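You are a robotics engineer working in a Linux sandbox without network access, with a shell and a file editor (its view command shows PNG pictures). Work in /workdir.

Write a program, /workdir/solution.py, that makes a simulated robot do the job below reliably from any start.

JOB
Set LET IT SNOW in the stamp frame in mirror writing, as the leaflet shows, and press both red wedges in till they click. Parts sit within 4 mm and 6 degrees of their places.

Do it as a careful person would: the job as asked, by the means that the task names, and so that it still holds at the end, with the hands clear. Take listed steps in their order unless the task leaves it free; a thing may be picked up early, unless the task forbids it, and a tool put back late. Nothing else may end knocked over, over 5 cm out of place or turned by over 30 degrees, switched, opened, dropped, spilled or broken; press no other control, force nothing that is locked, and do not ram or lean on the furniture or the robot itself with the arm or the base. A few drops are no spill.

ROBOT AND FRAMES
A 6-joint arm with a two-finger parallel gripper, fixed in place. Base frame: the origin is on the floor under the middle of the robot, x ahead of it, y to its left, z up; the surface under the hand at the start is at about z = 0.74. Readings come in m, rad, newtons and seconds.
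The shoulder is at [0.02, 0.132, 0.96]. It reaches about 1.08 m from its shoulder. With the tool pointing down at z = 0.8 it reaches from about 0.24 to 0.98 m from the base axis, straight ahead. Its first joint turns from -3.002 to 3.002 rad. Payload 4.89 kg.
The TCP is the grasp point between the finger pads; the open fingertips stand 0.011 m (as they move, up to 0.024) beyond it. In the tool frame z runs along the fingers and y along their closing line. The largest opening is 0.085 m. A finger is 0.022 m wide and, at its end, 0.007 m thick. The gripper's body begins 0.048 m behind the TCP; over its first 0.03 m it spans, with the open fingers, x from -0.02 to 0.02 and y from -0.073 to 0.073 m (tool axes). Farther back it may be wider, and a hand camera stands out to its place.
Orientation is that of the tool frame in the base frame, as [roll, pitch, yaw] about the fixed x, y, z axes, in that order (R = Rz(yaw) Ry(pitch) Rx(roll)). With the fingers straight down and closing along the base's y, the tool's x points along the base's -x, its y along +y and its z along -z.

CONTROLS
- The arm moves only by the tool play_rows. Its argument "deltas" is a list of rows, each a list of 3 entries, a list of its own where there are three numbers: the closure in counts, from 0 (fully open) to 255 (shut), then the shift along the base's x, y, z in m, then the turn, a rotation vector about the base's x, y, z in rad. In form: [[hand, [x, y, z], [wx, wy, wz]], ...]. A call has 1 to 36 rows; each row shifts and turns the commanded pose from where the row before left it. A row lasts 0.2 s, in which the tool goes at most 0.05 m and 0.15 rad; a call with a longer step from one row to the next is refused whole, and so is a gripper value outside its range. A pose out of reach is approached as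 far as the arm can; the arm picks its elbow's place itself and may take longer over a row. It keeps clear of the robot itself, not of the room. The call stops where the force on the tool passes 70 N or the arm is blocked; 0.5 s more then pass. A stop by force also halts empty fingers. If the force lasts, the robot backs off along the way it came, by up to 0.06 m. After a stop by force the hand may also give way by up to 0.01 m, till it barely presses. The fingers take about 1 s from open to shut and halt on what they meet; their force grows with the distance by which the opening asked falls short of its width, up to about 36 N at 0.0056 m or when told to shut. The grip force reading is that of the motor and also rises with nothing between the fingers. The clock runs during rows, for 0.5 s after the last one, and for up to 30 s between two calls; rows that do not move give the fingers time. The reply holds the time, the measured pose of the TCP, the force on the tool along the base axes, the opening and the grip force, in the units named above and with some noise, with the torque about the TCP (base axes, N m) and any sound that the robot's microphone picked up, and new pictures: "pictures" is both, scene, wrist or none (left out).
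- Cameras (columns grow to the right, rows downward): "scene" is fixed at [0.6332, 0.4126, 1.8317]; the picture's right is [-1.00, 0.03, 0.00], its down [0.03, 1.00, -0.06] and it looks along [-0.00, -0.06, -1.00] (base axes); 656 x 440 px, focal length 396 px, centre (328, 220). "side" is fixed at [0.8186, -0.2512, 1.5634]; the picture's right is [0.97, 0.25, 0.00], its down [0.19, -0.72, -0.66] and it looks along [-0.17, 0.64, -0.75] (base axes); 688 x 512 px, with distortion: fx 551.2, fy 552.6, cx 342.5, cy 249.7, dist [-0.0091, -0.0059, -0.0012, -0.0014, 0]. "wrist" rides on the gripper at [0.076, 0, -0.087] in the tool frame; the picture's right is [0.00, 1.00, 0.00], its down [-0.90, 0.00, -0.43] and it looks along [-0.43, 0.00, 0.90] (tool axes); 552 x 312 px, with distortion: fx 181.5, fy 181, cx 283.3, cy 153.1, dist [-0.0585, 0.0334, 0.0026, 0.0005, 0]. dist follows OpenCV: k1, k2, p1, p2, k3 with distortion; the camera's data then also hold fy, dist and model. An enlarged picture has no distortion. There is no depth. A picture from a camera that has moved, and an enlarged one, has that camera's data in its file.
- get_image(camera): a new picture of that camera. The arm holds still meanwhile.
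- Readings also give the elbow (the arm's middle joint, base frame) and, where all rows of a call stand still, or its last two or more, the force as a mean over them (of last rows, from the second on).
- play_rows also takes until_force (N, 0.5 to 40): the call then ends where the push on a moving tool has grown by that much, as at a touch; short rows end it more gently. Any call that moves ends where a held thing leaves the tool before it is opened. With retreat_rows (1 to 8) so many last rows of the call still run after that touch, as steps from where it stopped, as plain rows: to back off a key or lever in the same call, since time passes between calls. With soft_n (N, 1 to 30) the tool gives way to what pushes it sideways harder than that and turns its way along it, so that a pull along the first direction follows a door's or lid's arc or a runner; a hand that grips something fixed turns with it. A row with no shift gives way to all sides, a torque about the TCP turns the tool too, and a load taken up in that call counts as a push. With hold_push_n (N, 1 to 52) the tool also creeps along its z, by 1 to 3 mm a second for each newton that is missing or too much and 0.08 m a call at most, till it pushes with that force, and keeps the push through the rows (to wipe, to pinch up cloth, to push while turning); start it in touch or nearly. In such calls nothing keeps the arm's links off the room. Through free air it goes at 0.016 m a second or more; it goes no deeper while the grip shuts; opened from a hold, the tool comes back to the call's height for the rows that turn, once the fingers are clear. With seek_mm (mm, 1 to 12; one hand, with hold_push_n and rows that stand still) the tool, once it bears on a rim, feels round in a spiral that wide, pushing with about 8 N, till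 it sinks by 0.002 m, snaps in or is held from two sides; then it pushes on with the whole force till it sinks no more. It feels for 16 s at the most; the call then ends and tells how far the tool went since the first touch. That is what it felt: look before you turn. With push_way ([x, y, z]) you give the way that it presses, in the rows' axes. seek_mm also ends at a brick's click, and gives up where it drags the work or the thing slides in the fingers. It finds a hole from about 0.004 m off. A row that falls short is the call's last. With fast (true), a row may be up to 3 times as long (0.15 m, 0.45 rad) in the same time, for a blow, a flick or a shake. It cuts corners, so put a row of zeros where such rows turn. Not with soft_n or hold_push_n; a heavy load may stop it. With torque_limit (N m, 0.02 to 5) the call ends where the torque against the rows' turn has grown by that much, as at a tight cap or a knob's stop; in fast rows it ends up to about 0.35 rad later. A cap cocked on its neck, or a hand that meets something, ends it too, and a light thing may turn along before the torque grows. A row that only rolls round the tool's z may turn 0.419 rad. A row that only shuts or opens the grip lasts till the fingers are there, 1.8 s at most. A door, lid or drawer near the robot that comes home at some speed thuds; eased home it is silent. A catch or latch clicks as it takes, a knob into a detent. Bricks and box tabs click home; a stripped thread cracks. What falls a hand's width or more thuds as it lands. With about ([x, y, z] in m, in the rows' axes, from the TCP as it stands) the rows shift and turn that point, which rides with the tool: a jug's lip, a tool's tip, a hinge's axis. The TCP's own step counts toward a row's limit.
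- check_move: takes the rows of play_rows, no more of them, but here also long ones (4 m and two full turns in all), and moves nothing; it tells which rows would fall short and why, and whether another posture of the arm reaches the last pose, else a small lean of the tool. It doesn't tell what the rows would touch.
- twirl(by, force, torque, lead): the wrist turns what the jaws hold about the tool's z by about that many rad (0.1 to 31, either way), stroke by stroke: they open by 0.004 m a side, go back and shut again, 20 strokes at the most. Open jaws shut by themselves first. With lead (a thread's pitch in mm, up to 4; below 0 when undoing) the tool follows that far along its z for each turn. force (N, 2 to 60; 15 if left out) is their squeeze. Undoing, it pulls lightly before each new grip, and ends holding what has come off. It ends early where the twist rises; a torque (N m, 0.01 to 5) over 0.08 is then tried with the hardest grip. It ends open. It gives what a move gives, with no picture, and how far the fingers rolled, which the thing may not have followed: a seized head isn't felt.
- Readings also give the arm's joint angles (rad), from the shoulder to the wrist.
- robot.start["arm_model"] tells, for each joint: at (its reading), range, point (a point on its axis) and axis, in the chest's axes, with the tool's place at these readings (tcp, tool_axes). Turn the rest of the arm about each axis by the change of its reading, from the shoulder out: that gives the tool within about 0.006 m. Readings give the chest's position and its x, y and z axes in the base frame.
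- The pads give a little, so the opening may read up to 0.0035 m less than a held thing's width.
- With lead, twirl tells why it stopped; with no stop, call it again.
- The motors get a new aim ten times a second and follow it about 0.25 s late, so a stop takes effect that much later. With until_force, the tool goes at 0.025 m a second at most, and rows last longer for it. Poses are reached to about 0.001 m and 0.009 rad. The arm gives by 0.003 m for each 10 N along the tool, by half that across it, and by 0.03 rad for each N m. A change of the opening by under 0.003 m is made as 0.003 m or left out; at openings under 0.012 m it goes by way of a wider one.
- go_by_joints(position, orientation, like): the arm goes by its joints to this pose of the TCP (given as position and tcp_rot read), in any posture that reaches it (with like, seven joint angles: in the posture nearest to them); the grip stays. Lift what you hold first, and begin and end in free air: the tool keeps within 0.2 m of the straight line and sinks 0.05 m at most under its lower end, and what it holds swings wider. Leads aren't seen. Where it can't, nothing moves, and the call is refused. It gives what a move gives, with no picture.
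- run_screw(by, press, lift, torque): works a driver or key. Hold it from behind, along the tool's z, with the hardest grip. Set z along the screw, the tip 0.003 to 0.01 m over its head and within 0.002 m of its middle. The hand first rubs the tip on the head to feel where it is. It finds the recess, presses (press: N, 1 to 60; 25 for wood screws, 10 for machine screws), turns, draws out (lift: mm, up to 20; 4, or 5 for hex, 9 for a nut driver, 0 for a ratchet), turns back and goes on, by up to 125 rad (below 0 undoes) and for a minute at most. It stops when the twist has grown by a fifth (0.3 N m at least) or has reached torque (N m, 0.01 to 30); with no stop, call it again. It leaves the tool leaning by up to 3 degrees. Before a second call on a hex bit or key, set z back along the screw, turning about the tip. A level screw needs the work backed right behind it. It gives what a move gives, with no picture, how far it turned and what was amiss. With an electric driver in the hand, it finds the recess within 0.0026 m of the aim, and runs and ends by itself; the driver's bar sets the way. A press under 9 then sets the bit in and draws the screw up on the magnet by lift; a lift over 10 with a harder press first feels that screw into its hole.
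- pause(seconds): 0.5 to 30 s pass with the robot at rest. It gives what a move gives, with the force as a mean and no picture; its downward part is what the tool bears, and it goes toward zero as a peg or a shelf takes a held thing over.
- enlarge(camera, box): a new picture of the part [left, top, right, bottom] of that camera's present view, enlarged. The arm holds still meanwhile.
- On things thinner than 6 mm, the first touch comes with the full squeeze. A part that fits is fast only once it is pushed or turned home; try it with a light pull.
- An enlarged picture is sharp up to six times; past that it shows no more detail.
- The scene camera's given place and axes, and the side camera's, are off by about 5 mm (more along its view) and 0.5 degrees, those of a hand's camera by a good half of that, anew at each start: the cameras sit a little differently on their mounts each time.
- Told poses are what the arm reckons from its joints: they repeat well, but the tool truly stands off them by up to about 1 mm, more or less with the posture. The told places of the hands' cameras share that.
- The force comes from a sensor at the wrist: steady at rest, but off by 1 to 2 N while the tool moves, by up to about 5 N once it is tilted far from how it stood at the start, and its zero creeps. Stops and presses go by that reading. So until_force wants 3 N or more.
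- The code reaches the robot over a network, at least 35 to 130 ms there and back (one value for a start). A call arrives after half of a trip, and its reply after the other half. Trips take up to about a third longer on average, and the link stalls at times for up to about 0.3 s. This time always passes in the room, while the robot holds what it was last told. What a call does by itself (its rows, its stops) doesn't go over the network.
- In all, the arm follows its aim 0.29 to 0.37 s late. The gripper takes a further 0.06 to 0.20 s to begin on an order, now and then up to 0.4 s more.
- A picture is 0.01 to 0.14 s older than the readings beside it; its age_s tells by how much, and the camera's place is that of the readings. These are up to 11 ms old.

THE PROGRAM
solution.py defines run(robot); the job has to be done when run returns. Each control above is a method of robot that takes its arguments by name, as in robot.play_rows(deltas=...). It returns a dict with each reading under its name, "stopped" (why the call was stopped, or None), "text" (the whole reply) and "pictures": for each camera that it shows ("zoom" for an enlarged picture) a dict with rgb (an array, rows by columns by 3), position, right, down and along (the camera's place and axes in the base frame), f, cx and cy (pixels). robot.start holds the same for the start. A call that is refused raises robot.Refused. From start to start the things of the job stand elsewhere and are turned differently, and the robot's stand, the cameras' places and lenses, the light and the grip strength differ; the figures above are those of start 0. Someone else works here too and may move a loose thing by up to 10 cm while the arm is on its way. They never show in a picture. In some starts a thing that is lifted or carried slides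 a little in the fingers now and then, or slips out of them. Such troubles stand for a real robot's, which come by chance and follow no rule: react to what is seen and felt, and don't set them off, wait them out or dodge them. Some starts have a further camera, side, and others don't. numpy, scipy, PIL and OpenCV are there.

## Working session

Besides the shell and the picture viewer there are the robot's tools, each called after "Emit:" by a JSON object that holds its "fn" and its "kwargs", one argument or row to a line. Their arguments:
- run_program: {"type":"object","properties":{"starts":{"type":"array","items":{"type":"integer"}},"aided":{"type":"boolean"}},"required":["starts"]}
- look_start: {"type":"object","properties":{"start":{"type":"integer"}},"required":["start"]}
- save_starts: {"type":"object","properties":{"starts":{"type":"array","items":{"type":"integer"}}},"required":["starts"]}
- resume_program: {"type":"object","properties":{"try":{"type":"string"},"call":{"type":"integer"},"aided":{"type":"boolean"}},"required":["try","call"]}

Start 0 reads:
clock: 0.0
position: [0.4089, 0.2461, 1.0208]
tcp_rot: [3.142, 0.0, -3.141]
wrist_force: [0.0, 0.0, 0.0]
moment: [0.0, 0.0, 0.0]
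grip_width: 0.0851
grip_force: 0.2
joint angles: [0.295, -0.162, 0.0, 2.037, 1.874, 1.571, 0.295]
elbow: [-0.0079, -0.0128, 1.3792]
chest position: [-0.0001, -0.0002, 0.9601]
chest axes: [[1.0, 0.0, 0.0], [0.0, 1.0, 0.0], [0.0, 0.0, 1.0]]
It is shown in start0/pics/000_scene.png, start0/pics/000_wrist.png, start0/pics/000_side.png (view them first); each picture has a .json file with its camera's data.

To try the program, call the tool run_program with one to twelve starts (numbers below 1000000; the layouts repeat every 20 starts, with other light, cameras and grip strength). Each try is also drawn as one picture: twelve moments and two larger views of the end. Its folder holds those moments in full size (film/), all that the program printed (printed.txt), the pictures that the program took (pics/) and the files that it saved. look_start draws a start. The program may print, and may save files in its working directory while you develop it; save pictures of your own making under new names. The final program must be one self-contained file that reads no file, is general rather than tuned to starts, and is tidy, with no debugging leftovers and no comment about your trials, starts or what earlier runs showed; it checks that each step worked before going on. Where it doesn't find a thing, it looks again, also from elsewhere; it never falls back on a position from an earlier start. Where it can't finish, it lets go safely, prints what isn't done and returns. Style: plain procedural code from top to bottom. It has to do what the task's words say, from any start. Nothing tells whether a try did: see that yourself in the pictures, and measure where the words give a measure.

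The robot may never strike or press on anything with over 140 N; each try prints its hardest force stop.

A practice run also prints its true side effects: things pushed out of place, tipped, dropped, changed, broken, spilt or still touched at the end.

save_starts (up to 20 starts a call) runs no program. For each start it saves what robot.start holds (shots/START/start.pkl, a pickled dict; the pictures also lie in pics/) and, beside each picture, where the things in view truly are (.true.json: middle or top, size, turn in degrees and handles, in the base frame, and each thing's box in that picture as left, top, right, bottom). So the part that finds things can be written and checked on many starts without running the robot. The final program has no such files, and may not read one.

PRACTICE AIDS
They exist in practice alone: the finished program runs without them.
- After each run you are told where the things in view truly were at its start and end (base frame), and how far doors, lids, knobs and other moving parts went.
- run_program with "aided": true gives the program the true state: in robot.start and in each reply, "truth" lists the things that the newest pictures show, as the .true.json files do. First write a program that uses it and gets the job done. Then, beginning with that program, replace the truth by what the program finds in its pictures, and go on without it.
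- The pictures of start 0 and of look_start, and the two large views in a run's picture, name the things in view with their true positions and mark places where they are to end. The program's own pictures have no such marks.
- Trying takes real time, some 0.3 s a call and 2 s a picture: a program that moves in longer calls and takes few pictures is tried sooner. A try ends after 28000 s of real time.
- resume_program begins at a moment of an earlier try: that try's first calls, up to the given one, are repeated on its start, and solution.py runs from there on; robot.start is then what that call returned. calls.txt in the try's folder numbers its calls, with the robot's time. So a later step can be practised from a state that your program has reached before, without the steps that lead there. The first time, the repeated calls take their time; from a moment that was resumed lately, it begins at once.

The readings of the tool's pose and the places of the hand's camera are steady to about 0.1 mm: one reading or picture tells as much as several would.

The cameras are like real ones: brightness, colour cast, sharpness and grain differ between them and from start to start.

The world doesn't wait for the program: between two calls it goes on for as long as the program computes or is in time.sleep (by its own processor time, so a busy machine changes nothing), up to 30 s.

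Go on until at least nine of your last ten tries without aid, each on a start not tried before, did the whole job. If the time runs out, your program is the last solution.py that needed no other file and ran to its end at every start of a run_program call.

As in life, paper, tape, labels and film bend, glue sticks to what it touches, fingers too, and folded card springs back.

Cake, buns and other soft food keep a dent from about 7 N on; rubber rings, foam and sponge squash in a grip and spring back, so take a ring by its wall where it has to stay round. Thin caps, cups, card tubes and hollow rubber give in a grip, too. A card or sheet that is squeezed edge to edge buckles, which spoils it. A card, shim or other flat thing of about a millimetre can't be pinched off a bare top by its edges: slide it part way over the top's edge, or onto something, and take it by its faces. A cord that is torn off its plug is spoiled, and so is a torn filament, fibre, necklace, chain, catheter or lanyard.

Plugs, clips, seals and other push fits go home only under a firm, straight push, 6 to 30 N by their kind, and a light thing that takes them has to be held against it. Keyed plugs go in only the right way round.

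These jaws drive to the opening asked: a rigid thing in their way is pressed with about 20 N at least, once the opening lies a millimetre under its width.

```bash
cd /workdir; ls -laR . | head -50; cat start0/pics/*.json; nproc; python3 -c "import cv2, numpy, scipy; print(cv2.__version__, numpy.__version__, scipy.__version__)"
```

```text
.:
total 16
drwxr-xr-x  4 agent agent 4096 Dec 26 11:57 .
drwxr-xr-x 22 root  root  4096 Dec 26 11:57 ..
drwxr-xr-x  2 agent agent 4096 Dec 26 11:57 pics
drwxr-xr-x  3 agent agent 4096 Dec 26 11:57 start0

./pics:
total 8
drwxr-xr-x 2 agent agent 4096 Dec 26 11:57 .
drwxr-xr-x 4 agent agent 4096 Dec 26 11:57 ..

./start0:
total 12
drwxr-xr-x 3 agent agent 4096 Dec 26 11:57 .
drwxr-xr-x 4 agent agent 4096 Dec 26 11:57 ..
drwxr-xr-x 2 agent agent 4096 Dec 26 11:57 pics

./start0/pics:
total 1120
drwxr-xr-x 2 agent agent   4096 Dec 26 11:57 .
drwxr-xr-x 3 agent agent   4096 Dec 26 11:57 ..
-rw-r--r-- 1 agent agent    198 Jan  1  1970 000_scene.json
-rw-r--r-- 1 agent agent 414092 Jan  1  1970 000_scene.png
-rw-r--r-- 1 agent agent    277 Jan  1  1970 000_side.json
-rw-r--r-- 1 agent agent 438265 Jan  1  1970 000_side.png
-rw-r--r-- 1 agent agent    269 Jan  1  1970 000_wrist.json
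-rw-r--r-- 1 agent agent 266738 Jan  1  1970 000_wrist.png
{"position": [0.6332, 0.4126, 1.8317], "right": [-0.9996, 0.0276, 0.0], "down": [0.0276, 0.9977, -0.0611], "along": [-0.0017, -0.0611, -0.9981], "f": 395.7, "cx": 328.0, "cy": 220.0, "age_s": 0.076}{"position": [0.8186, -0.2512, 1.5634], "right": [0.9685, 0.2492, 0.0], "down": [0.1863, -0.7242, -0.664], "along": [-0.1655, 0.643, -0.7478], "f": 551.2, "cx": 342.5, "cy": 249.7, "fy": 552.6, "dist": [-0.0091, -0.0059, -0.0012, -0.0014, 0], "model": "radial", "age_s": 0.081}{"position": [0.3323, 0.2449, 1.1068], "right": [0.0, 1.0, 0.0006], "down": [0.9023, -0.0003, 0.4311], "along": [0.4311, 0.0005, -0.9023], "f": 181.5, "cx": 283.3, "cy": 153.1, "fy": 181.0, "dist": [-0.0585, 0.0334, 0.0026, 0.0005, 0], "model": "radial", "age_s": 0.04}2
4.12.0 2.3.5 1.16.1
```

View /workdir/start0/pics/000_scene.png

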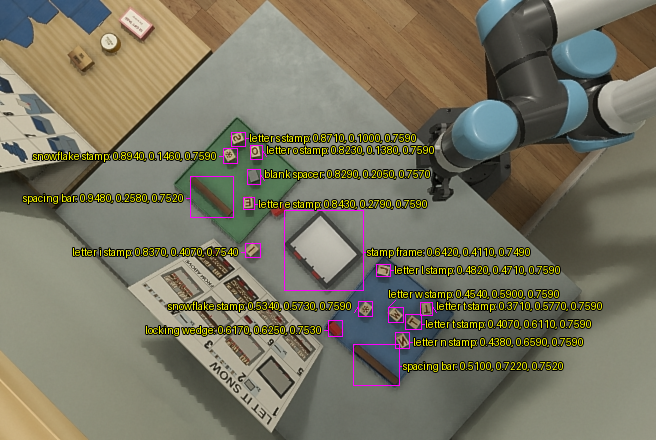

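View /workdir/start0/pics/000_wrist.png

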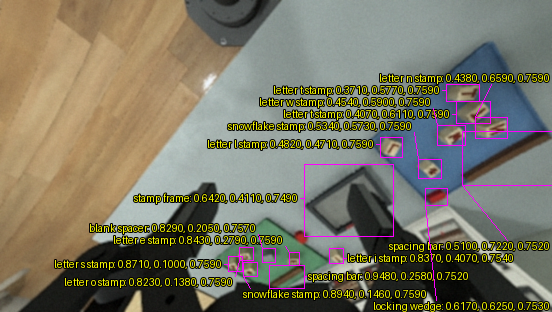

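View /workdir/start0/pics/000_side.png

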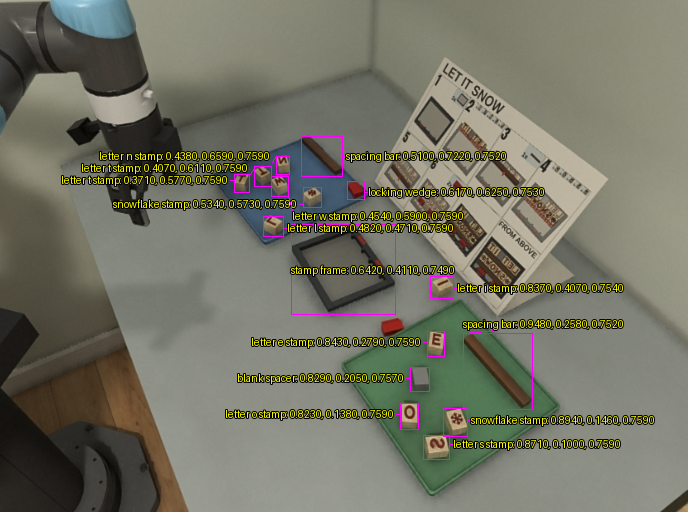

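Emit:
{"fn": "save_starts", "kwargs": {
  "starts": [0,1,2,3,4,5,6,7,8,9,10,11,12,13,14,15,16,17,18,19]
}}

```text
shots/0: start.pkl, pics/000_scene.true.json, pics/000_wrist.true.json, pics/000_side.true.json
shots/1: start.pkl, pics/000_scene.true.json, pics/000_wrist.true.json, pics/000_side.true.json
shots/2: start.pkl, pics/000_scene.true.json, pics/000_wrist.true.json, pics/000_side.true.json
shots/3: start.pkl, pics/000_scene.true.json, pics/000_wrist.true.json, pics/000_side.true.json
shots/4: start.pkl, pics/000_scene.true.json, pics/000_wrist.true.json, pics/000_side.true.json
shots/5: start.pkl, pics/000_scene.true.json, pics/000_wrist.true.json, pics/000_side.true.json
shots/6: start.pkl, pics/000_scene.true.json, pics/000_wrist.true.json, pics/000_side.true.json
shots/7: start.pkl, pics/000_scene.true.json, pics/000_wrist.true.json, pics/000_side.true.json
shots/8: start.pkl, pics/000_scene.true.json, pics/000_wrist.true.json, pics/000_side.true.json
shots/9: start.pkl, pics/000_scene.true.json, pics/000_wrist.true.json, pics/000_side.true.json
shots/10: start.pkl, pics/000_scene.true.json, pics/000_wrist.true.json, pics/000_side.true.json
shots/11: start.pkl, pics/000_scene.true.json, pics/000_wrist.true.json, pics/000_side.true.json
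shots/12: start.pkl, pics/000_scene.true.json, pics/000_wrist.true.json, pics/000_side.true.json
shots/13: start.pkl, pics/000_scene.true.json, pics/000_wrist.true.json, pics/000_side.true.json
shots/14: start.pkl, pics/000_scene.true.json, pics/000_wrist.true.json, pics/000_side.true.json
shots/15: start.pkl, pics/000_scene.true.json, pics/000_wrist.true.json, pics/000_side.true.json
shots/16: start.pkl, pics/000_scene.true.json, pics/000_wrist.true.json, pics/000_side.true.json
shots/17: start.pkl, pics/000_scene.true.json, pics/000_wrist.true.json, pics/000_side.true.json
shots/18: start.pkl, pics/000_scene.true.json, pics/000_wrist.true.json, pics/000_side.true.json
shots/19: start.pkl, pics/000_scene.true.json, pics/000_wrist.true.json, pics/000_side.true.json
```

```bash
cd /workdir; ls shots/0 shots/0/pics; cat shots/0/pics/000_scene.true.json; echo; python3 -c "
import pickle
d=pickle.load(open('shots/0/start.pkl','rb'))
for k,v in d.items():
    if k=='pictures':
        for c,p in v.items(): print(c,{a:(b if a!='rgb' else b.shape) for a,b in p.items()})
    else: print(k,repr(v))
"
```

```text
shots/0:
pics
start.pkl

shots/0/pics:
000_scene.json
000_scene.png
000_scene.true.json
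000_side.json
000_side.png
000_side.true.json
000_wrist.json
000_wrist.png
000_wrist.true.json
{"time_s": 0.0, "things": [{"name": "stamp frame", "centre": [0.642, 0.411, 0.749], "size": [0.17, 0.138, 0.018], "yaw": 132.0, "tilt": 0, "foot_top_z": [0.74, 0.758], "box": [284, 210, 363, 290]}, {"name": "letter l stamp", "centre": [0.482, 0.471, 0.759], "size": [0.024, 0.03, 0.028], "yaw": -106.0, "tilt": 0, "foot_top_z": [0.745, 0.772], "box": [376, 264, 390, 276]}, {"name": "letter e stamp", "centre": [0.843, 0.279, 0.759], "size": [0.024, 0.03, 0.028], "yaw": -177.0, "tilt": 0, "foot_top_z": [0.745, 0.772], "box": [243, 197, 254, 209]}, {"name": "letter t stamp", "centre": [0.371, 0.577, 0.759], "size": [0.024, 0.03, 0.028], "yaw": 4.0, "tilt": 0, "foot_top_z": [0.745, 0.772], "box": [420, 302, 432, 315]}, {"name": "blank spacer", "centre": [0.829, 0.205, 0.757], "size": [0.024, 0.03, 0.024], "yaw": -161.0, "tilt": 0, "foot_top_z": [0.745, 0.769], "box": [247, 169, 260, 184]}, {"name": "letter i stamp", "centre": [0.837, 0.407, 0.754], "size": [0.024, 0.03, 0.028], "yaw": -48.0, "tilt": 0, "foot_top_z": [0.74, 0.768], "box": [245, 243, 260, 257]}, {"name": "letter t stamp", "centre": [0.407, 0.611, 0.759], "size": [0.024, 0.03, 0.028], "yaw": -127.0, "tilt": 0, "foot_top_z": [0.745, 0.772], "box": [405, 314, 421, 329]}, {"name": "snowflake stamp", "centre": [0.534, 0.573, 0.759], "size": [0.024, 0.03, 0.028], "yaw": -37.0, "tilt": 0, "foot_top_z": [0.745, 0.772], "box": [358, 301, 372, 316]}, {"name": "letter s stamp", "centre": [0.871, 0.1, 0.759], "size": [0.024, 0.03, 0.028], "yaw": -69.0, "tilt": 0, "foot_top_z": [0.745, 0.772], "box": [231, 132, 245, 146]}, {"name": "letter n stamp", "centre": [0.438, 0.659, 0.759], "size": [0.024, 0.03, 0.028], "yaw": -150.0, "tilt":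 0, "foot_top_z": [0.745, 0.772], "box": [395, 332, 409, 348]}, {"name": "letter o stamp", "centre": [0.823, 0.138, 0.759], "size": [0.024, 0.03, 0.028], "yaw": 11.0, "tilt": 0, "foot_top_z": [0.745, 0.772], "box": [250, 145, 262, 159]}, {"name": "letter w stamp", "centre": [0.454, 0.59, 0.759], "size": [0.024, 0.03, 0.028], "yaw": -134.0, "tilt": 0, "foot_top_z": [0.745, 0.772], "box": [388, 307, 403, 322]}, {"name": "snowflake stamp", "centre": [0.894, 0.146, 0.759], "size": [0.024, 0.03, 0.028], "yaw": -152.0, "tilt": 0, "foot_top_z": [0.745, 0.772], "box": [223, 148, 237, 163]}, {"name": "spacing bar", "centre": [0.51, 0.722, 0.752], "size": [0.145, 0.018, 0.015], "yaw": 139.0, "tilt": 0, "foot_top_z": [0.745, 0.76], "box": [353, 344, 399, 385]}, {"name": "spacing bar", "centre": [0.948, 0.258, 0.752], "size": [0.145, 0.018, 0.015], "yaw": -44.0, "tilt": 0, "foot_top_z": [0.745, 0.76], "box": [190, 176, 233, 217]}, {"name": "locking wedge", "centre": [0.617, 0.625, 0.753], "size": [0.036, 0.016, 0.024], "yaw": -51.0, "tilt": 90, "foot_top_z": [0.745, 0.761], "box": [328, 320, 342, 336]}]}
stopped None
text 'clock: 0.0\nposition: [0.4089, 0.2461, 1.0208]\ntcp_rot: [3.142, 0.0, -3.141]\nwrist_force: [0.0, 0.0, 0.0]\nmoment: [0.0, 0.0, 0.0]\ngrip_width: 0.0851\ngrip_force: 0.2\njoint angles: [0.295, -0.162, 0.0, 2.037, 1.874, 1.571, 0.295]\nelbow: [-0.0079, -0.0128, 1.3792]\nchest position: [-0.0001, -0.0002, 0.9601]\nchest axes: [[1.0, 0.0, 0.0], [0.0, 1.0, 0.0], [0.0, 0.0, 1.0]]'
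clock 0.0
position [0.4089, 0.2461, 1.0208]
tcp_rot [3.142, 0.0, -3.141]
wrist_force [0.0, 0.0, 0.0]
moment [0.0, 0.0, 0.0]
grip_width 0.0851
grip_force 0.2
joint angles [0.295, -0.162, 0.0, 2.037, 1.874, 1.571, 0.295]
elbow [-0.0079, -0.0128, 1.3792]
chest position [-0.0001, -0.0002, 0.9601]
chest axes [[1.0, 0.0, 0.0], [0.0, 1.0, 0.0], [0.0, 0.0, 1.0]]
scene {'position': array([0.6332, 0.4126, 1.8317]), 'right': array([-0.9996,  0.0276,  0.    ]), 'down': array([ 0.0276,  0.9977, -0.0611]), 'along': array([-0.0017, -0.0611, -0.9981]), 'f': 395.7, 'cx': 328.0, 'cy': 220.0, 'age_s': 0.076, 'rgb': (440, 656, 3)}
wrist {'position': array([0.3323, 0.2449, 1.1068]), 'right': array([0.e+00, 1.e+00, 6.e-04]), 'down': array([ 9.023e-01, -3.000e-04,  4.311e-01]), 'along': array([ 4.311e-01,  5.000e-04, -9.023e-01]), 'f': 181.5, 'cx': 283.3, 'cy': 153.1, 'fy': 181.0, 'dist': array([-0.0585,  0.0334,  0.0026,  0.0005,  0.    ]), 'model': 'radial', 'age_s': 0.04, 'rgb': (312, 552, 3)}
side {'position': array([ 0.8186, -0.2512,  1.5634]), 'right': array([0.9685, 0.2492, 0.    ]), 'down': array([ 0.1863, -0.7242, -0.664 ]), 'along': array([-0.1655,  0.643 , -0.7478]), 'f': 551.2, 'cx': 342.5, 'cy': 249.7, 'fy': 552.6, 'dist': array([-0.0091, -0.0059, -0.0012, -0.0014,  0.    ]), 'model': 'radial', 'age_s': 0.081, 'rgb': (512, 688, 3)}
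arm_model {'at': [0.29531, -0.16301, 0.0, 2.03593, 1.87361, 1.57097, 0.29548], 'range': [[-2.96706, 2.96706], [-1.65806, 1.95477], [0.0, 0.0], [0.03491, 2.86234], [-1.15192, 4.76475], [-2.96706, 2.96706], [-3.05433, 3.05433]], 'point': [[0.06, 0.0, 0.0], [0.0198, 0.132, 0.0], [0.0198, 0.132, 0.0], [-0.008, -0.0134, 0.4194], [0.35, 0.0955, 0.3027], [0.3131, 0.217, 0.3027], [0.4088, 0.2461, 0.2028]], 'axis': [[0.0, 0.0, 1.0], [-0.291, 0.9567, 0.0], [0.0, 0.0, 0.0], [-0.291, 0.9567, 0.0], [0.291, -0.9567, 0.0], [-0.9567, -0.291, -0.0007], [0.0007, 0.0, -1.0]], 'slides': [False, False, False, False, False, False, False], 'tcp': [0.4089, 0.2461, 0.0607], 'tool_axes': [[-1.0, 0.0002, -0.0007], [0.0002, 1.0, 0.0], [0.0007, 0.0, -1.0]]}
```

```bash
cd /workdir; cat > solution.py <<'E'
import numpy as np
def run(robot):
    r = robot.enlarge(camera="side", box=[380, 50, 610, 320])
    print(r["text"]); print({k:v for k,v in r["pictures"]["zoom"].items() if k!="rgb"}, r["pictures"]["zoom"]["rgb"].shape)
    for box in ([410,70,520,170],[470,120,590,230],[385,130,495,240],[440,200,560,320],[285,220,405,320],[340,170,400,215],[370,305,415,345]):
        r = robot.enlarge(camera="side", box=box)
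        print({k:v for k,v in r["pictures"]["zoom"].items() if k!="rgb"}, r["pictures"]["zoom"]["rgb"].shape)
    for box in ([120,230,330,440],[275,200,375,300],[170,110,310,250]):
        r = robot.enlarge(camera="scene", box=box)
        print({k:v for k,v in r["pictures"]["zoom"].items() if k!="rgb"}, r["pictures"]["zoom"]["rgb"].shape)
    print(r["text"])
E
python3 - <<'E'
from PIL import Image
ims=[Image.open(f'/workdir/shots/{i}/pics/000_scene.png') for i in range(20)]
for k in range(0,20,6):
    W=Image.new('RGB',(656*3,440*2))
    for j,im in enumerate(ims[k:k+6]): W.paste(im,((j%3)*656,(j//3)*440))
    W.save(f'/workdir/pics/m{k}.png')
E
```

```text
(no output)
```

Emit:
{"fn": "run_program", "kwargs": {
  "starts": [0],
  "aided": true
}}

```text
start 0: the program ran to its end; ended at 2 s after 11 calls; force stops 0; side effects: none; picture: runs/002_start0/film.png
truly, at the start (base frame, m): stamp frame middle [0.642, 0.411, 0.749], turned 132.0 degrees; letter l stamp middle [0.482, 0.471, 0.759], turned -106.0 degrees; letter e stamp middle [0.843, 0.279, 0.759], turned -177.0 degrees; letter t stamp middle [0.371, 0.577, 0.759], turned 4.0 degrees; blank spacer middle [0.829, 0.205, 0.757], turned -161.0 degrees; letter i stamp middle [0.837, 0.407, 0.754], turned -48.0 degrees; letter t stamp middle [0.407, 0.611, 0.759], turned -127.0 degrees; snowflake stamp middle [0.534, 0.573, 0.759], turned -37.0 degrees; letter s stamp middle [0.871, 0.1, 0.759], turned -69.0 degrees; letter n stamp middle [0.438, 0.659, 0.759], turned -150.0 degrees; letter o stamp middle [0.823, 0.138, 0.759], turned 11.0 degrees; letter w stamp middle [0.454, 0.59, 0.759], turned -134.0 degrees; snowflake stamp middle [0.894, 0.146, 0.759], turned -152.0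 degrees; spacing bar middle [0.51, 0.722, 0.752], turned 139.0 degrees; spacing bar middle [0.948, 0.258, 0.752], turned -44.0 degrees; locking wedge middle [0.617, 0.625, 0.753], turned -51.0 degrees
truly, at the end (base frame, m): stamp frame middle [0.642, 0.411, 0.749], turned 132.0 degrees; letter l stamp middle [0.482, 0.471, 0.759], turned -106.0 degrees; letter e stamp middle [0.843, 0.279, 0.759], turned -177.0 degrees; letter t stamp middle [0.371, 0.577, 0.759], turned 4.0 degrees; blank spacer middle [0.829, 0.205, 0.757], turned -161.0 degrees; letter i stamp middle [0.837, 0.407, 0.754], turned -48.0 degrees; letter t stamp middle [0.407, 0.611, 0.759], turned -127.0 degrees; snowflake stamp middle [0.534, 0.573, 0.759], turned -37.0 degrees; letter s stamp middle [0.871, 0.1, 0.759], turned -69.0 degrees; letter n stamp middle [0.438, 0.659, 0.759], turned -150.0 degrees; letter o stamp middle [0.823, 0.138, 0.759], turned 11.0 degrees; letter w stamp middle [0.454, 0.59, 0.759], turned -134.0 degrees; snowflake stamp middle [0.894, 0.146, 0.759], turned -152.0 degrees; spacing bar middle [0.51, 0.722, 0.752], turned 139.0 degrees; spacing bar middle [0.948, 0.258, 0.752], turned -44.0 degrees; locking wedge middle [0.617, 0.625, 0.753], turned -51.0 degrees
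1.5634]), 'right': array([0.9685, 0.2492, 0.    ]), 'down': array([ 0.1863, -0.7242, -0.664 ]), 'along': array([-0.1655,  0.643 , -0.7478]), 'f': 2809.3, 'cx': -282.1, 'cy': 914.7, 'age_s': 0.084} (510, 688, 3)
{'position': array([ 0.8186, -0.2512,  1.5634]), 'right': array([0.9685, 0.2492, 0.    ]), 'down': array([ 0.1863, -0.7242, -0.664 ]), 'along': array([-0.1655,  0.643 , -0.7478]), 'f': 2552.9, 'cx': -527.4, 'cy': 600.2, 'age_s': 0.081} (510, 688, 3)
{'position': array([ 0.8186, -0.2512,  1.5634]), 'right': array([0.9685, 0.2492, 0.    ]), 'down': array([ 0.1863, -0.7242, -0.664 ]), 'along': array([-0.1655,  0.643 , -0.7478]), 'f': 2556.7, 'cx': -109.1, 'cy': 554.2, 'age_s': 0.051} (510, 688, 3)
{'position': array([ 0.8186, -0.2512,  1.5634]), 'right': array([0.9685, 0.2492, 0.    ]), 'down': array([ 0.1863, -0.7242, -0.664 ]), 'along': array([-0.1655,  0.643 , -0.7478]), 'f': 2339.4, 'cx': -326.5, 'cy': 210.5, 'age_s': 0.048} (510, 688, 3)
{'position': array([ 0.8186, -0.2512,  1.5634]), 'right': array([0.9685, 0.2492, 0.    ]), 'down': array([ 0.1863, -0.7242, -0.664 ]), 'along': array([-0.1655,  0.643 , -0.7478]), 'f': 2814.0, 'cx': 331.0, 'cy': 151.1, 'age_s': 0.045} (510, 688, 3)
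{'position': array([ 0.8186, -0.2512,  1.5634]), 'right': array([0.9685, 0.2492, 0.    ]), 'down': array([ 0.1863, -0.7242, -0.664 ]), 'along': array([-0.1655,  0.643 , -0.7478]), 'f': 6257.3, 'cx': 31.6, 'cy': 902.3, 'age_s': 0.072} (510, 688, 3)
{'position': array([ 0.8186, -0.2512,  1.5634]), 'right': array([0.9685, 0.2492, 0.    ]), 'down': array([ 0.1863, -0.7242, -0.664 ]), 'along': array([-0.1655,  0.643 , -0.7478]), 'f': 7023.2, 'cx': -294.2, 'cy': -703.2, 'age_s': 0.089} (510, 688, 3)
{'position': array([0.6332, 0.4126, 1.8317]), 'right': array([-0.9996,  0.0276,  0.    ]), 'down': array([ 0.0276,  0.9977, -0.0611]), 'along': array([-0.0017, -0.0611, -0.9981]), 'f': 829.1, 'cx': 543.8, 'cy': -21.0, 'age_s': 0.091} (440, 656, 3)
{'position': array([0.6332, 0.4126, 1.8317]), 'right': array([-0.9996,  0.0276,  0.    ]), 'down': array([ 0.0276,  0.9977, -0.0611]), 'along': array([-0.0017, -0.0611, -0.9981]), 'f': 1741.2, 'cx': 341.2, 'cy': 88.0, 'age_s': 0.098} (440, 656, 3)
{'position': array([0.6332, 0.4126, 1.8317]), 'right': array([-0.9996,  0.0276,  0.    ]), 'down': array([ 0.0276,  0.9977, -0.0611]), 'along': array([-0.0017, -0.0611, -0.9981]), 'f': 1243.7, 'cx': 604.6, 'cy': 345.7, 'age_s': 0.104} (440, 656, 3)
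3.14 times; it has an f, cx and cy of its own
```

```bash
cd /workdir; ls -R runs/002_start0; cat runs/002_start0/calls.txt
```

```text
runs/002_start0:
calls.txt
film
film.png
pics
printed.txt
solution.py

runs/002_start0/film:
00_0s.png
01_0s.png
02_0s.png
03_0s.png
04_0s.png
05_0s.png
06_2s.png
07_2s.png
08_2s.png
09_2s.png
10_2s.png
11_2s.png

runs/002_start0/pics:
000_scene.json
000_scene.png
000_side.json
000_side.png
000_wrist.json
000_wrist.png
001_zoom.json
001_zoom.png
002_zoom.json
002_zoom.png
003_zoom.json
003_zoom.png
004_zoom.json
004_zoom.png
005_zoom.json
005_zoom.png
006_zoom.json
006_zoom.png
007_zoom.json
007_zoom.png
008_zoom.json
008_zoom.png
009_zoom.json
009_zoom.png
010_zoom.json
010_zoom.png
011_zoom.json
011_zoom.png
1 0.1 s enlarge
2 0.3 s enlarge
3 0.4 s enlarge
4 0.6 s enlarge
5 0.7 s enlarge
6 0.8 s enlarge
7 1.0 s enlarge
8 1.1 s enlarge
9 1.3 s enlarge
10 1.4 s enlarge
11 1.6 s enlarge
```

View /workdir/pics/m0.png

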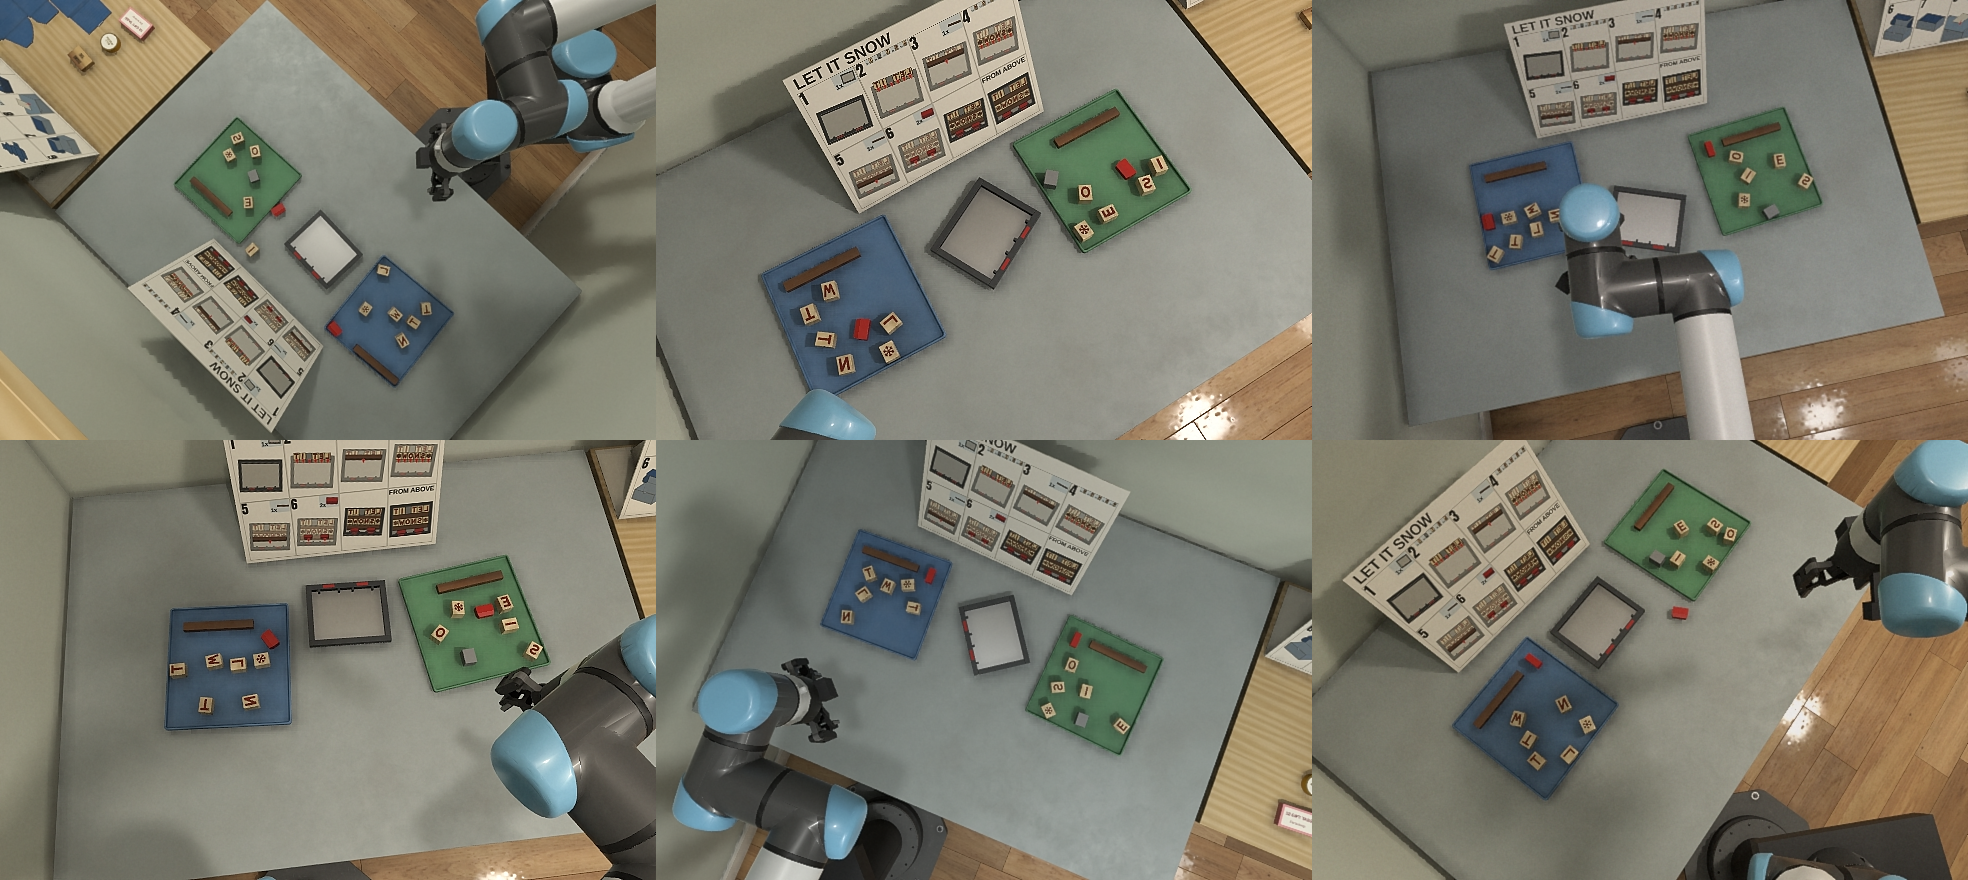

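View /workdir/runs/002_start0/pics/001_zoom.png

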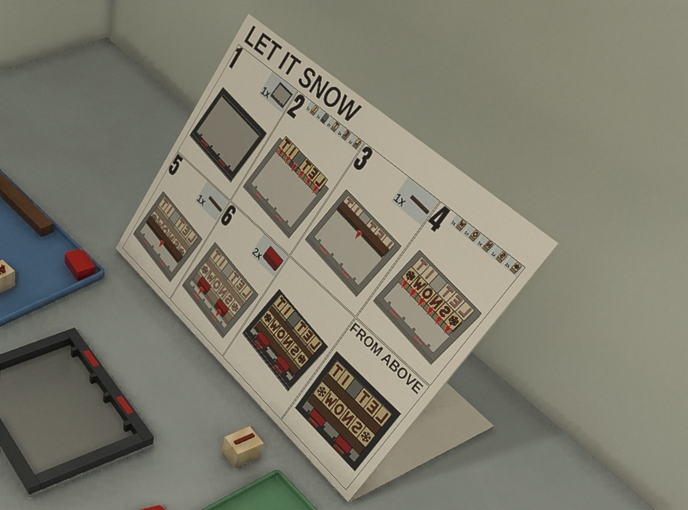

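View /workdir/runs/002_start0/pics/005_zoom.png

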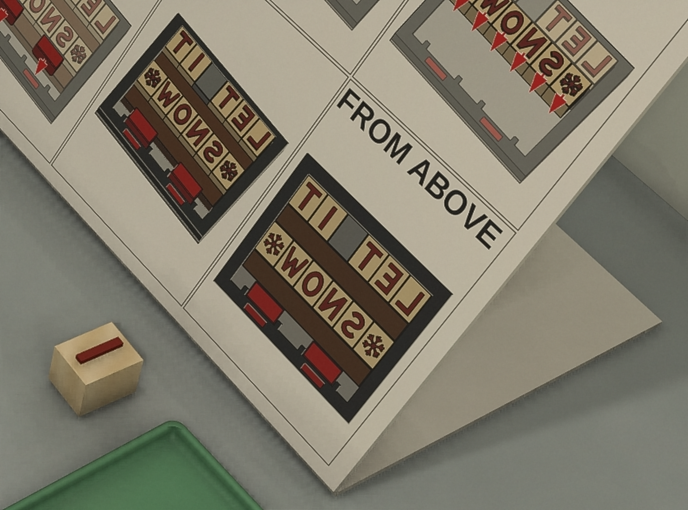

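View /workdir/runs/002_start0/pics/006_zoom.png

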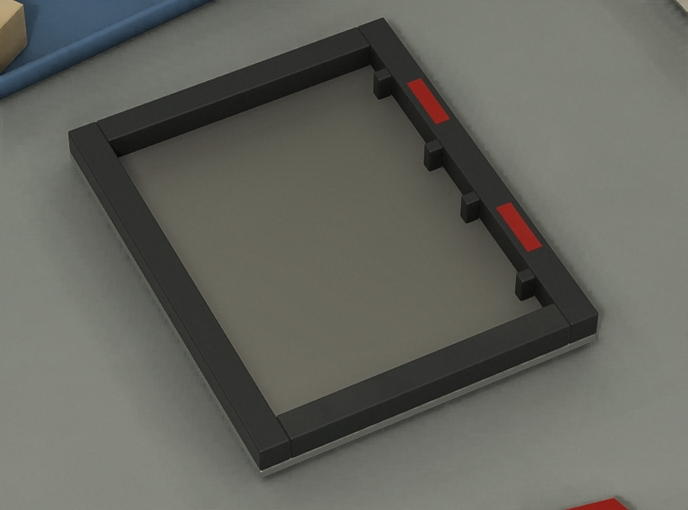

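View /workdir/runs/002_start0/pics/010_zoom.png

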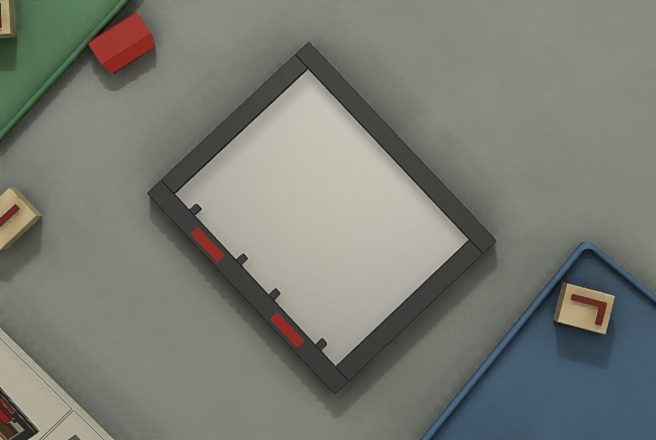

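```bash
cd /workdir; python3 - <<'E'
import json,pickle,numpy as np
for i in range(20):
    d=pickle.load(open(f'shots/{i}/start.pkl','rb'))
    T={}
    for c in ('scene','wrist','side'):
        try:
            for t in json.load(open(f'shots/{i}/pics/000_{c}.true.json'))['things']:
                T[(t['name'],tuple(t['centre']))]=t
        except FileNotFoundError: pass
    print('==',i,len(T),d['position'],d['tcp_rot'],list(d['pictures']),'cam',d['pictures']['scene']['position'],d['pictures']['scene']['f'],d['pictures']['scene']['along'], 'sh',d['chest position'])
    for t in T.values():
        if t['tilt'] or 'frame' in t['name'] or 'wedge' in t['name'] or not any(w in t['name'] for w in('stamp','spac','wedge')):
            print('   ',{k:v for k,v in t.items() if k!='box'})
E
cat > solution.py <<'E'
import numpy as np
def run(robot):
    for box in ([120,0,400,215],[135,65,215,145],[190,45,280,125],[245,25,330,100],[295,0,375,80],[170,135,250,210],[225,100,305,180],[275,85,345,155],[320,55,390,130],[270,170,390,295],[445,150,495,190],[185,310,230,345]):
        r = robot.enlarge(camera="scene", box=box)
        print({k:v for k,v in r["pictures"]["zoom"].items() if k!="rgb"}, r["pictures"]["zoom"]["rgb"].shape)
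    print(r["text"])
E
```

```text
== 0 16 [0.4089, 0.2461, 1.0208] [3.142, 0.0, -3.141] ['scene', 'wrist', 'side'] cam [0.6332 0.4126 1.8317] 395.7 [-0.0017 -0.0611 -0.9981] sh [-0.0001, -0.0002, 0.9601]
    {'name': 'stamp frame', 'centre': [0.642, 0.411, 0.749], 'size': [0.17, 0.138, 0.018], 'yaw': 132.0, 'tilt': 0, 'foot_top_z': [0.74, 0.758]}
    {'name': 'locking wedge', 'centre': [0.617, 0.625, 0.753], 'size': [0.036, 0.016, 0.024], 'yaw': -51.0, 'tilt': 90, 'foot_top_z': [0.745, 0.761]}
== 1 16 [0.408, 0.316, 1.0081] [3.14, -0.002, 3.138] ['scene', 'wrist', 'side'] cam [0.3219 0.0052 1.8254] 604.4 [ 0.2752 -0.1585 -0.9482] sh [0.0001, 0.0001, 0.96]
    {'name': 'stamp frame', 'centre': [0.612, -0.171, 0.749], 'size': [0.17, 0.138, 0.018], 'yaw': -62.0, 'tilt': 0, 'foot_top_z': [0.74, 0.758]}
    {'name': 'locking wedge', 'centre': [0.565, 0.111, 0.753], 'size': [0.036, 0.016, 0.024], 'yaw': -36.0, 'tilt': 90, 'foot_top_z': [0.745, 0.761]}
== 2 16 [0.3998, 0.4712, 1.0869] [3.14, 0.0, 3.14] ['scene', 'wrist', 'side'] cam [0.2731 0.3164 2.1253] 604.4 [ 0.1981  0.1288 -0.9717] sh [0.0003, 0.0001, 0.9599]
    {'name': 'stamp frame', 'centre': [0.561, 0.477, 0.749], 'size': [0.17, 0.138, 0.018], 'yaw': -64.0, 'tilt': 0, 'foot_top_z': [0.74, 0.758]}
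    {'name': 'locking wedge', 'centre': [0.352, 0.775, 0.753], 'size': [0.036, 0.016, 0.024], 'yaw': 49.0, 'tilt': 90, 'foot_top_z': [0.745, 0.761]}
== 3 16 [0.5361, 0.0215, 1.0781] [-3.141, 0.002, 3.141] ['scene', 'wrist', 'side'] cam [0.2661 0.152  1.7421] 510.0 [ 0.2419  0.1941 -0.9507] sh [0.0, -0.0001, 0.96]
    {'name': 'stamp frame', 'centre': [0.623, 0.393, 0.749], 'size': [0.17, 0.138, 0.018], 'yaw': 133.0, 'tilt': 0, 'foot_top_z': [0.74, 0.758]}
    {'name': 'locking wedge', 'centre': [0.475, 0.482, 0.753], 'size': [0.036, 0.016, 0.024], 'yaw': 76.0, 'tilt': 90, 'foot_top_z': [0.745, 0.761]}
== 4 16 [0.2913, 0.4397, 1.0117] [-3.139, -0.003, -3.14] ['scene', 'wrist', 'side'] cam [0.5603 0.3215 1.8101] 440.5 [ 0.0354  0.0849 -0.9958] sh [-0.0001, 0.0, 0.9599]
    {'name': 'stamp frame', 'centre': [0.641, 0.465, 0.749], 'size': [0.17, 0.138, 0.018], 'yaw': -100.0, 'tilt': 0, 'foot_top_z': [0.74, 0.758]}
    {'name': 'locking wedge', 'centre': [0.555, 0.657, 0.757], 'size': [0.036, 0.016, 0.024], 'yaw': 47.0, 'tilt': 0, 'foot_top_z': [0.745, 0.769]}
== 5 16 [0.5602, -0.0143, 1.053] [-3.141, 0.0, -3.141] ['scene', 'wrist', 'side'] cam [0.3001 0.3376 1.7505] 467.4 [ 0.2581 -0.0408 -0.9653] sh [-0.0001, -0.0, 0.9599]
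    {'name': 'stamp frame', 'centre': [0.668, 0.375, 0.749], 'size': [0.17, 0.138, 0.018], 'yaw': -46.0, 'tilt': 0, 'foot_top_z': [0.74, 0.758]}
    {'name': 'locking wedge', 'centre': [0.595, 0.524, 0.757], 'size': [0.036, 0.016, 0.024], 'yaw': 45.0, 'tilt': 0, 'foot_top_z': [0.745, 0.769]}
== 6 16 [0.0913, 0.451, 1.0217] [3.141, 0.0, -3.142] ['scene', 'wrist', 'side'] cam [ 0.4389 -0.038   2.0857] 604.4 [ 0.0783  0.3856 -0.9193] sh [-0.0, 0.0, 0.9601]
    {'name': 'stamp frame', 'centre': [0.638, 0.502, 0.749], 'size': [0.17, 0.138, 0.018], 'yaw': -49.0, 'tilt': 0, 'foot_top_z': [0.74, 0.758]}
    {'name': 'locking wedge', 'centre': [0.55, 0.681, 0.753], 'size': [0.036, 0.016, 0.024], 'yaw': 97.0, 'tilt': 90, 'foot_top_z': [0.745, 0.761]}
== 7 16 [0.0875, 0.4609, 0.9955] [3.141, 0.0, 3.142] ['scene', 'wrist', 'side'] cam [0.308  0.1966 1.83  ] 551.3 [ 0.2648  0.041  -0.9634] sh [0.0001, 0.0001, 0.9601]
    {'name': 'stamp frame', 'centre': [0.663, 0.349, 0.749], 'size': [0.17, 0.138, 0.018], 'yaw': -45.0, 'tilt': 0, 'foot_top_z': [0.74, 0.758]}
    {'name': 'locking wedge', 'centre': [0.592, 0.557, 0.753], 'size': [0.036, 0.016, 0.024], 'yaw': 35.0, 'tilt': 90, 'foot_top_z': [0.745, 0.761]}
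== 8 16 [0.0636, 0.6251, 1.0226] [-3.141, 0.0, 3.142] ['scene', 'wrist', 'side'] cam [0.3197 0.2877 1.8069] 601.4 [ 0.1616  0.1533 -0.9749] sh [-0.0001, -0.0, 0.96]
    {'name': 'stamp frame', 'centre': [0.489, 0.409, 0.749], 'size': [0.17, 0.138, 0.018], 'yaw': -25.0, 'tilt': 0, 'foot_top_z': [0.74, 0.758]}
    {'name': 'locking wedge', 'centre': [0.546, 0.61, 0.748], 'size': [0.036, 0.016, 0.024], 'yaw': -133.0, 'tilt': 90, 'foot_top_z': [0.74, 0.756]}
== 9 16 [0.3973, 0.3464, 1.0779] [-3.142, 0.0, -3.141] ['scene', 'wrist', 'side'] cam [0.6888 0.3841 1.7972] 514.6 [-0.158  -0.0898 -0.9833] sh [0.0, 0.0, 0.9598]
    {'name': 'stamp frame', 'centre': [0.646, 0.357, 0.749], 'size': [0.17, 0.138, 0.018], 'yaw': -46.0, 'tilt': 0, 'foot_top_z': [0.74, 0.758]}
    {'name': 'locking wedge', 'centre': [0.554, 0.492, 0.757], 'size': [0.036, 0.016, 0.024], 'yaw': 46.0, 'tilt': 0, 'foot_top_z': [0.745, 0.769]}
== 10 16 [0.4249, 0.3476, 1.0581] [3.141, 0.0, -3.141] ['scene', 'wrist', 'side'] cam [0.5061 0.2373 1.8026] 604.4 [ 0.0965  0.1833 -0.9783] sh [0.0001, 0.0002, 0.96]
    {'name': 'stamp frame', 'centre': [0.654, 0.419, 0.749], 'size': [0.17, 0.138, 0.018], 'yaw': -41.0, 'tilt': 0, 'foot_top_z': [0.74, 0.758]}
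    {'name': 'locking wedge', 'centre': [0.44, 0.618, 0.753], 'size': [0.036, 0.016, 0.024], 'yaw': -126.0, 'tilt': 90, 'foot_top_z': [0.745, 0.761]}
== 11 16 [0.5209, 0.1812, 1.0274] [-3.141, 0.0, -3.14] ['scene', 'wrist', 'side'] cam [ 0.294  -0.2797  1.7697] 570.3 [ 0.2193  0.1166 -0.9687] sh [0.0001, 0.0, 0.96]
    {'name': 'stamp frame', 'centre': [0.597, -0.217, 0.749], 'size': [0.17, 0.138, 0.018], 'yaw': -92.0, 'tilt': 0, 'foot_top_z': [0.74, 0.758]}
    {'name': 'locking wedge', 'centre': [0.7, -0.021, 0.753], 'size': [0.036, 0.016, 0.024], 'yaw': -141.0, 'tilt': 90, 'foot_top_z': [0.745, 0.761]}
== 12 16 [0.4759, 0.337, 1.0814] [-3.141, 0.001, -3.142] ['scene', 'wrist', 'side'] cam [0.7219 0.3453 1.8023] 459.7 [-0.1317 -0.0157 -0.9912] sh [0.0002, -0.0, 0.96]
    {'name': 'stamp frame', 'centre': [0.635, 0.316, 0.749], 'size': [0.17, 0.138, 0.018], 'yaw': 83.0, 'tilt': 0, 'foot_top_z': [0.74, 0.758]}
    {'name': 'locking wedge', 'centre': [0.343, 0.519, 0.753], 'size': [0.036, 0.016, 0.024], 'yaw': -52.0, 'tilt': 90, 'foot_top_z': [0.745, 0.761]}
== 13 16 [0.3873, -0.3156, 1.0153] [3.141, -0.002, -3.14] ['scene', 'wrist', 'side'] cam [ 0.4229 -0.4324  1.7496] 541.8 [ 0.157   0.2051 -0.9661] sh [0.0, -0.0001, 0.9601]
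    {'name': 'stamp frame', 'centre': [0.615, -0.21, 0.749], 'size': [0.17, 0.138, 0.018], 'yaw': -91.0, 'tilt': 0, 'foot_top_z': [0.74, 0.758]}
    {'name': 'locking wedge', 'centre': [0.68, 0.0, 0.753], 'size': [0.036, 0.016, 0.024], 'yaw': 97.0, 'tilt': 90, 'foot_top_z': [0.745, 0.761]}
== 14 16 [-0.04, 0.457, 1.0554] [-3.141, 0.0, -3.141] ['scene', 'wrist', 'side'] cam [0.049  0.3595 1.7844] 537.4 [ 0.3865  0.0843 -0.9184] sh [-0.0002, -0.0001, 0.9599]
    {'name': 'stamp frame', 'centre': [0.464, 0.389, 0.749], 'size': [0.17, 0.138, 0.018], 'yaw': 48.0, 'tilt': 0, 'foot_top_z': [0.74, 0.758]}
    {'name': 'locking wedge', 'centre': [0.256, 0.639, 0.753], 'size': [0.036, 0.016, 0.024], 'yaw': -46.0, 'tilt': 90, 'foot_top_z': [0.745, 0.761]}
== 15 16 [0.4505, 0.2551, 1.0051] [-3.141, 0.0, 3.141] ['scene', 'wrist', 'side'] cam [0.5663 0.1656 1.7926] 502.9 [ 0.0584  0.1361 -0.989 ] sh [0.0001, -0.0001, 0.96]
    {'name': 'stamp frame', 'centre': [0.723, 0.401, 0.749], 'size': [0.17, 0.138, 0.018], 'yaw': 149.0, 'tilt': 0, 'foot_top_z': [0.74, 0.758]}
    {'name': 'locking wedge', 'centre': [0.455, 0.483, 0.753], 'size': [0.036, 0.016, 0.024], 'yaw': 101.0, 'tilt': 90, 'foot_top_z': [0.745, 0.761]}
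== 16 16 [0.3066, 0.4074, 1.0436] [-3.141, 0.002, -3.14] ['scene', 'wrist', 'side'] cam [0.4087 0.3444 1.7794] 604.4 [ 0.2429  0.1262 -0.9618] sh [0.0001, 0.0, 0.9597]
    {'name': 'stamp frame', 'centre': [0.696, 0.544, 0.749], 'size': [0.17, 0.138, 0.018], 'yaw': 156.0, 'tilt': 0, 'foot_top_z': [0.74, 0.758]}
    {'name': 'locking wedge', 'centre': [0.457, 0.735, 0.753], 'size': [0.036, 0.016, 0.024], 'yaw': -7.0, 'tilt': 90, 'foot_top_z': [0.745, 0.761]}
== 17 16 [0.3243, 0.3532, 1.0411] [-3.142, 0.0, -3.14] ['scene', 'wrist', 'side'] cam [0.3243 0.3657 1.763 ] 604.4 [ 0.2513  0.0283 -0.9675] sh [0.0, -0.0001, 0.96]
    {'name': 'stamp frame', 'centre': [0.571, 0.415, 0.749], 'size': [0.17, 0.138, 0.018], 'yaw': -45.0, 'tilt': 0, 'foot_top_z': [0.74, 0.758]}
    {'name': 'locking wedge', 'centre': [0.512, 0.558, 0.753], 'size': [0.036, 0.016, 0.024], 'yaw': 49.0, 'tilt': 90, 'foot_top_z': [0.745, 0.761]}
== 18 16 [0.1461, 0.5096, 1.0251] [3.141, 0.0, 3.142] ['scene', 'wrist', 'side'] cam [0.3313 0.1124 1.7629] 565.9 [ 0.2544  0.2714 -0.9283] sh [-0.0001, 0.0, 0.9601]
    {'name': 'stamp frame', 'centre': [0.671, 0.417, 0.749], 'size': [0.17, 0.138, 0.018], 'yaw': -137.0, 'tilt': 0, 'foot_top_z': [0.74, 0.758]}
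    {'name': 'locking wedge', 'centre': [0.552, 0.479, 0.748], 'size': [0.036, 0.016, 0.024], 'yaw': 64.0, 'tilt': 90, 'foot_top_z': [0.74, 0.756]}
== 19 16 [0.5703, 0.0032, 1.0405] [3.142, 0.0, 3.142] ['scene', 'wrist', 'side'] cam [0.4672 0.214  1.7853] 593.2 [ 0.1311  0.1127 -0.9849] sh [-0.0, -0.0, 0.96]
    {'name': 'stamp frame', 'centre': [0.676, 0.357, 0.749], 'size': [0.17, 0.138, 0.018], 'yaw': -28.0, 'tilt': 0, 'foot_top_z': [0.74, 0.758]}
    {'name': 'locking wedge', 'centre': [0.508, 0.496, 0.753], 'size': [0.036, 0.016, 0.024], 'yaw': -64.0, 'tilt': 90, 'foot_top_z': [0.745, 0.761]}
```

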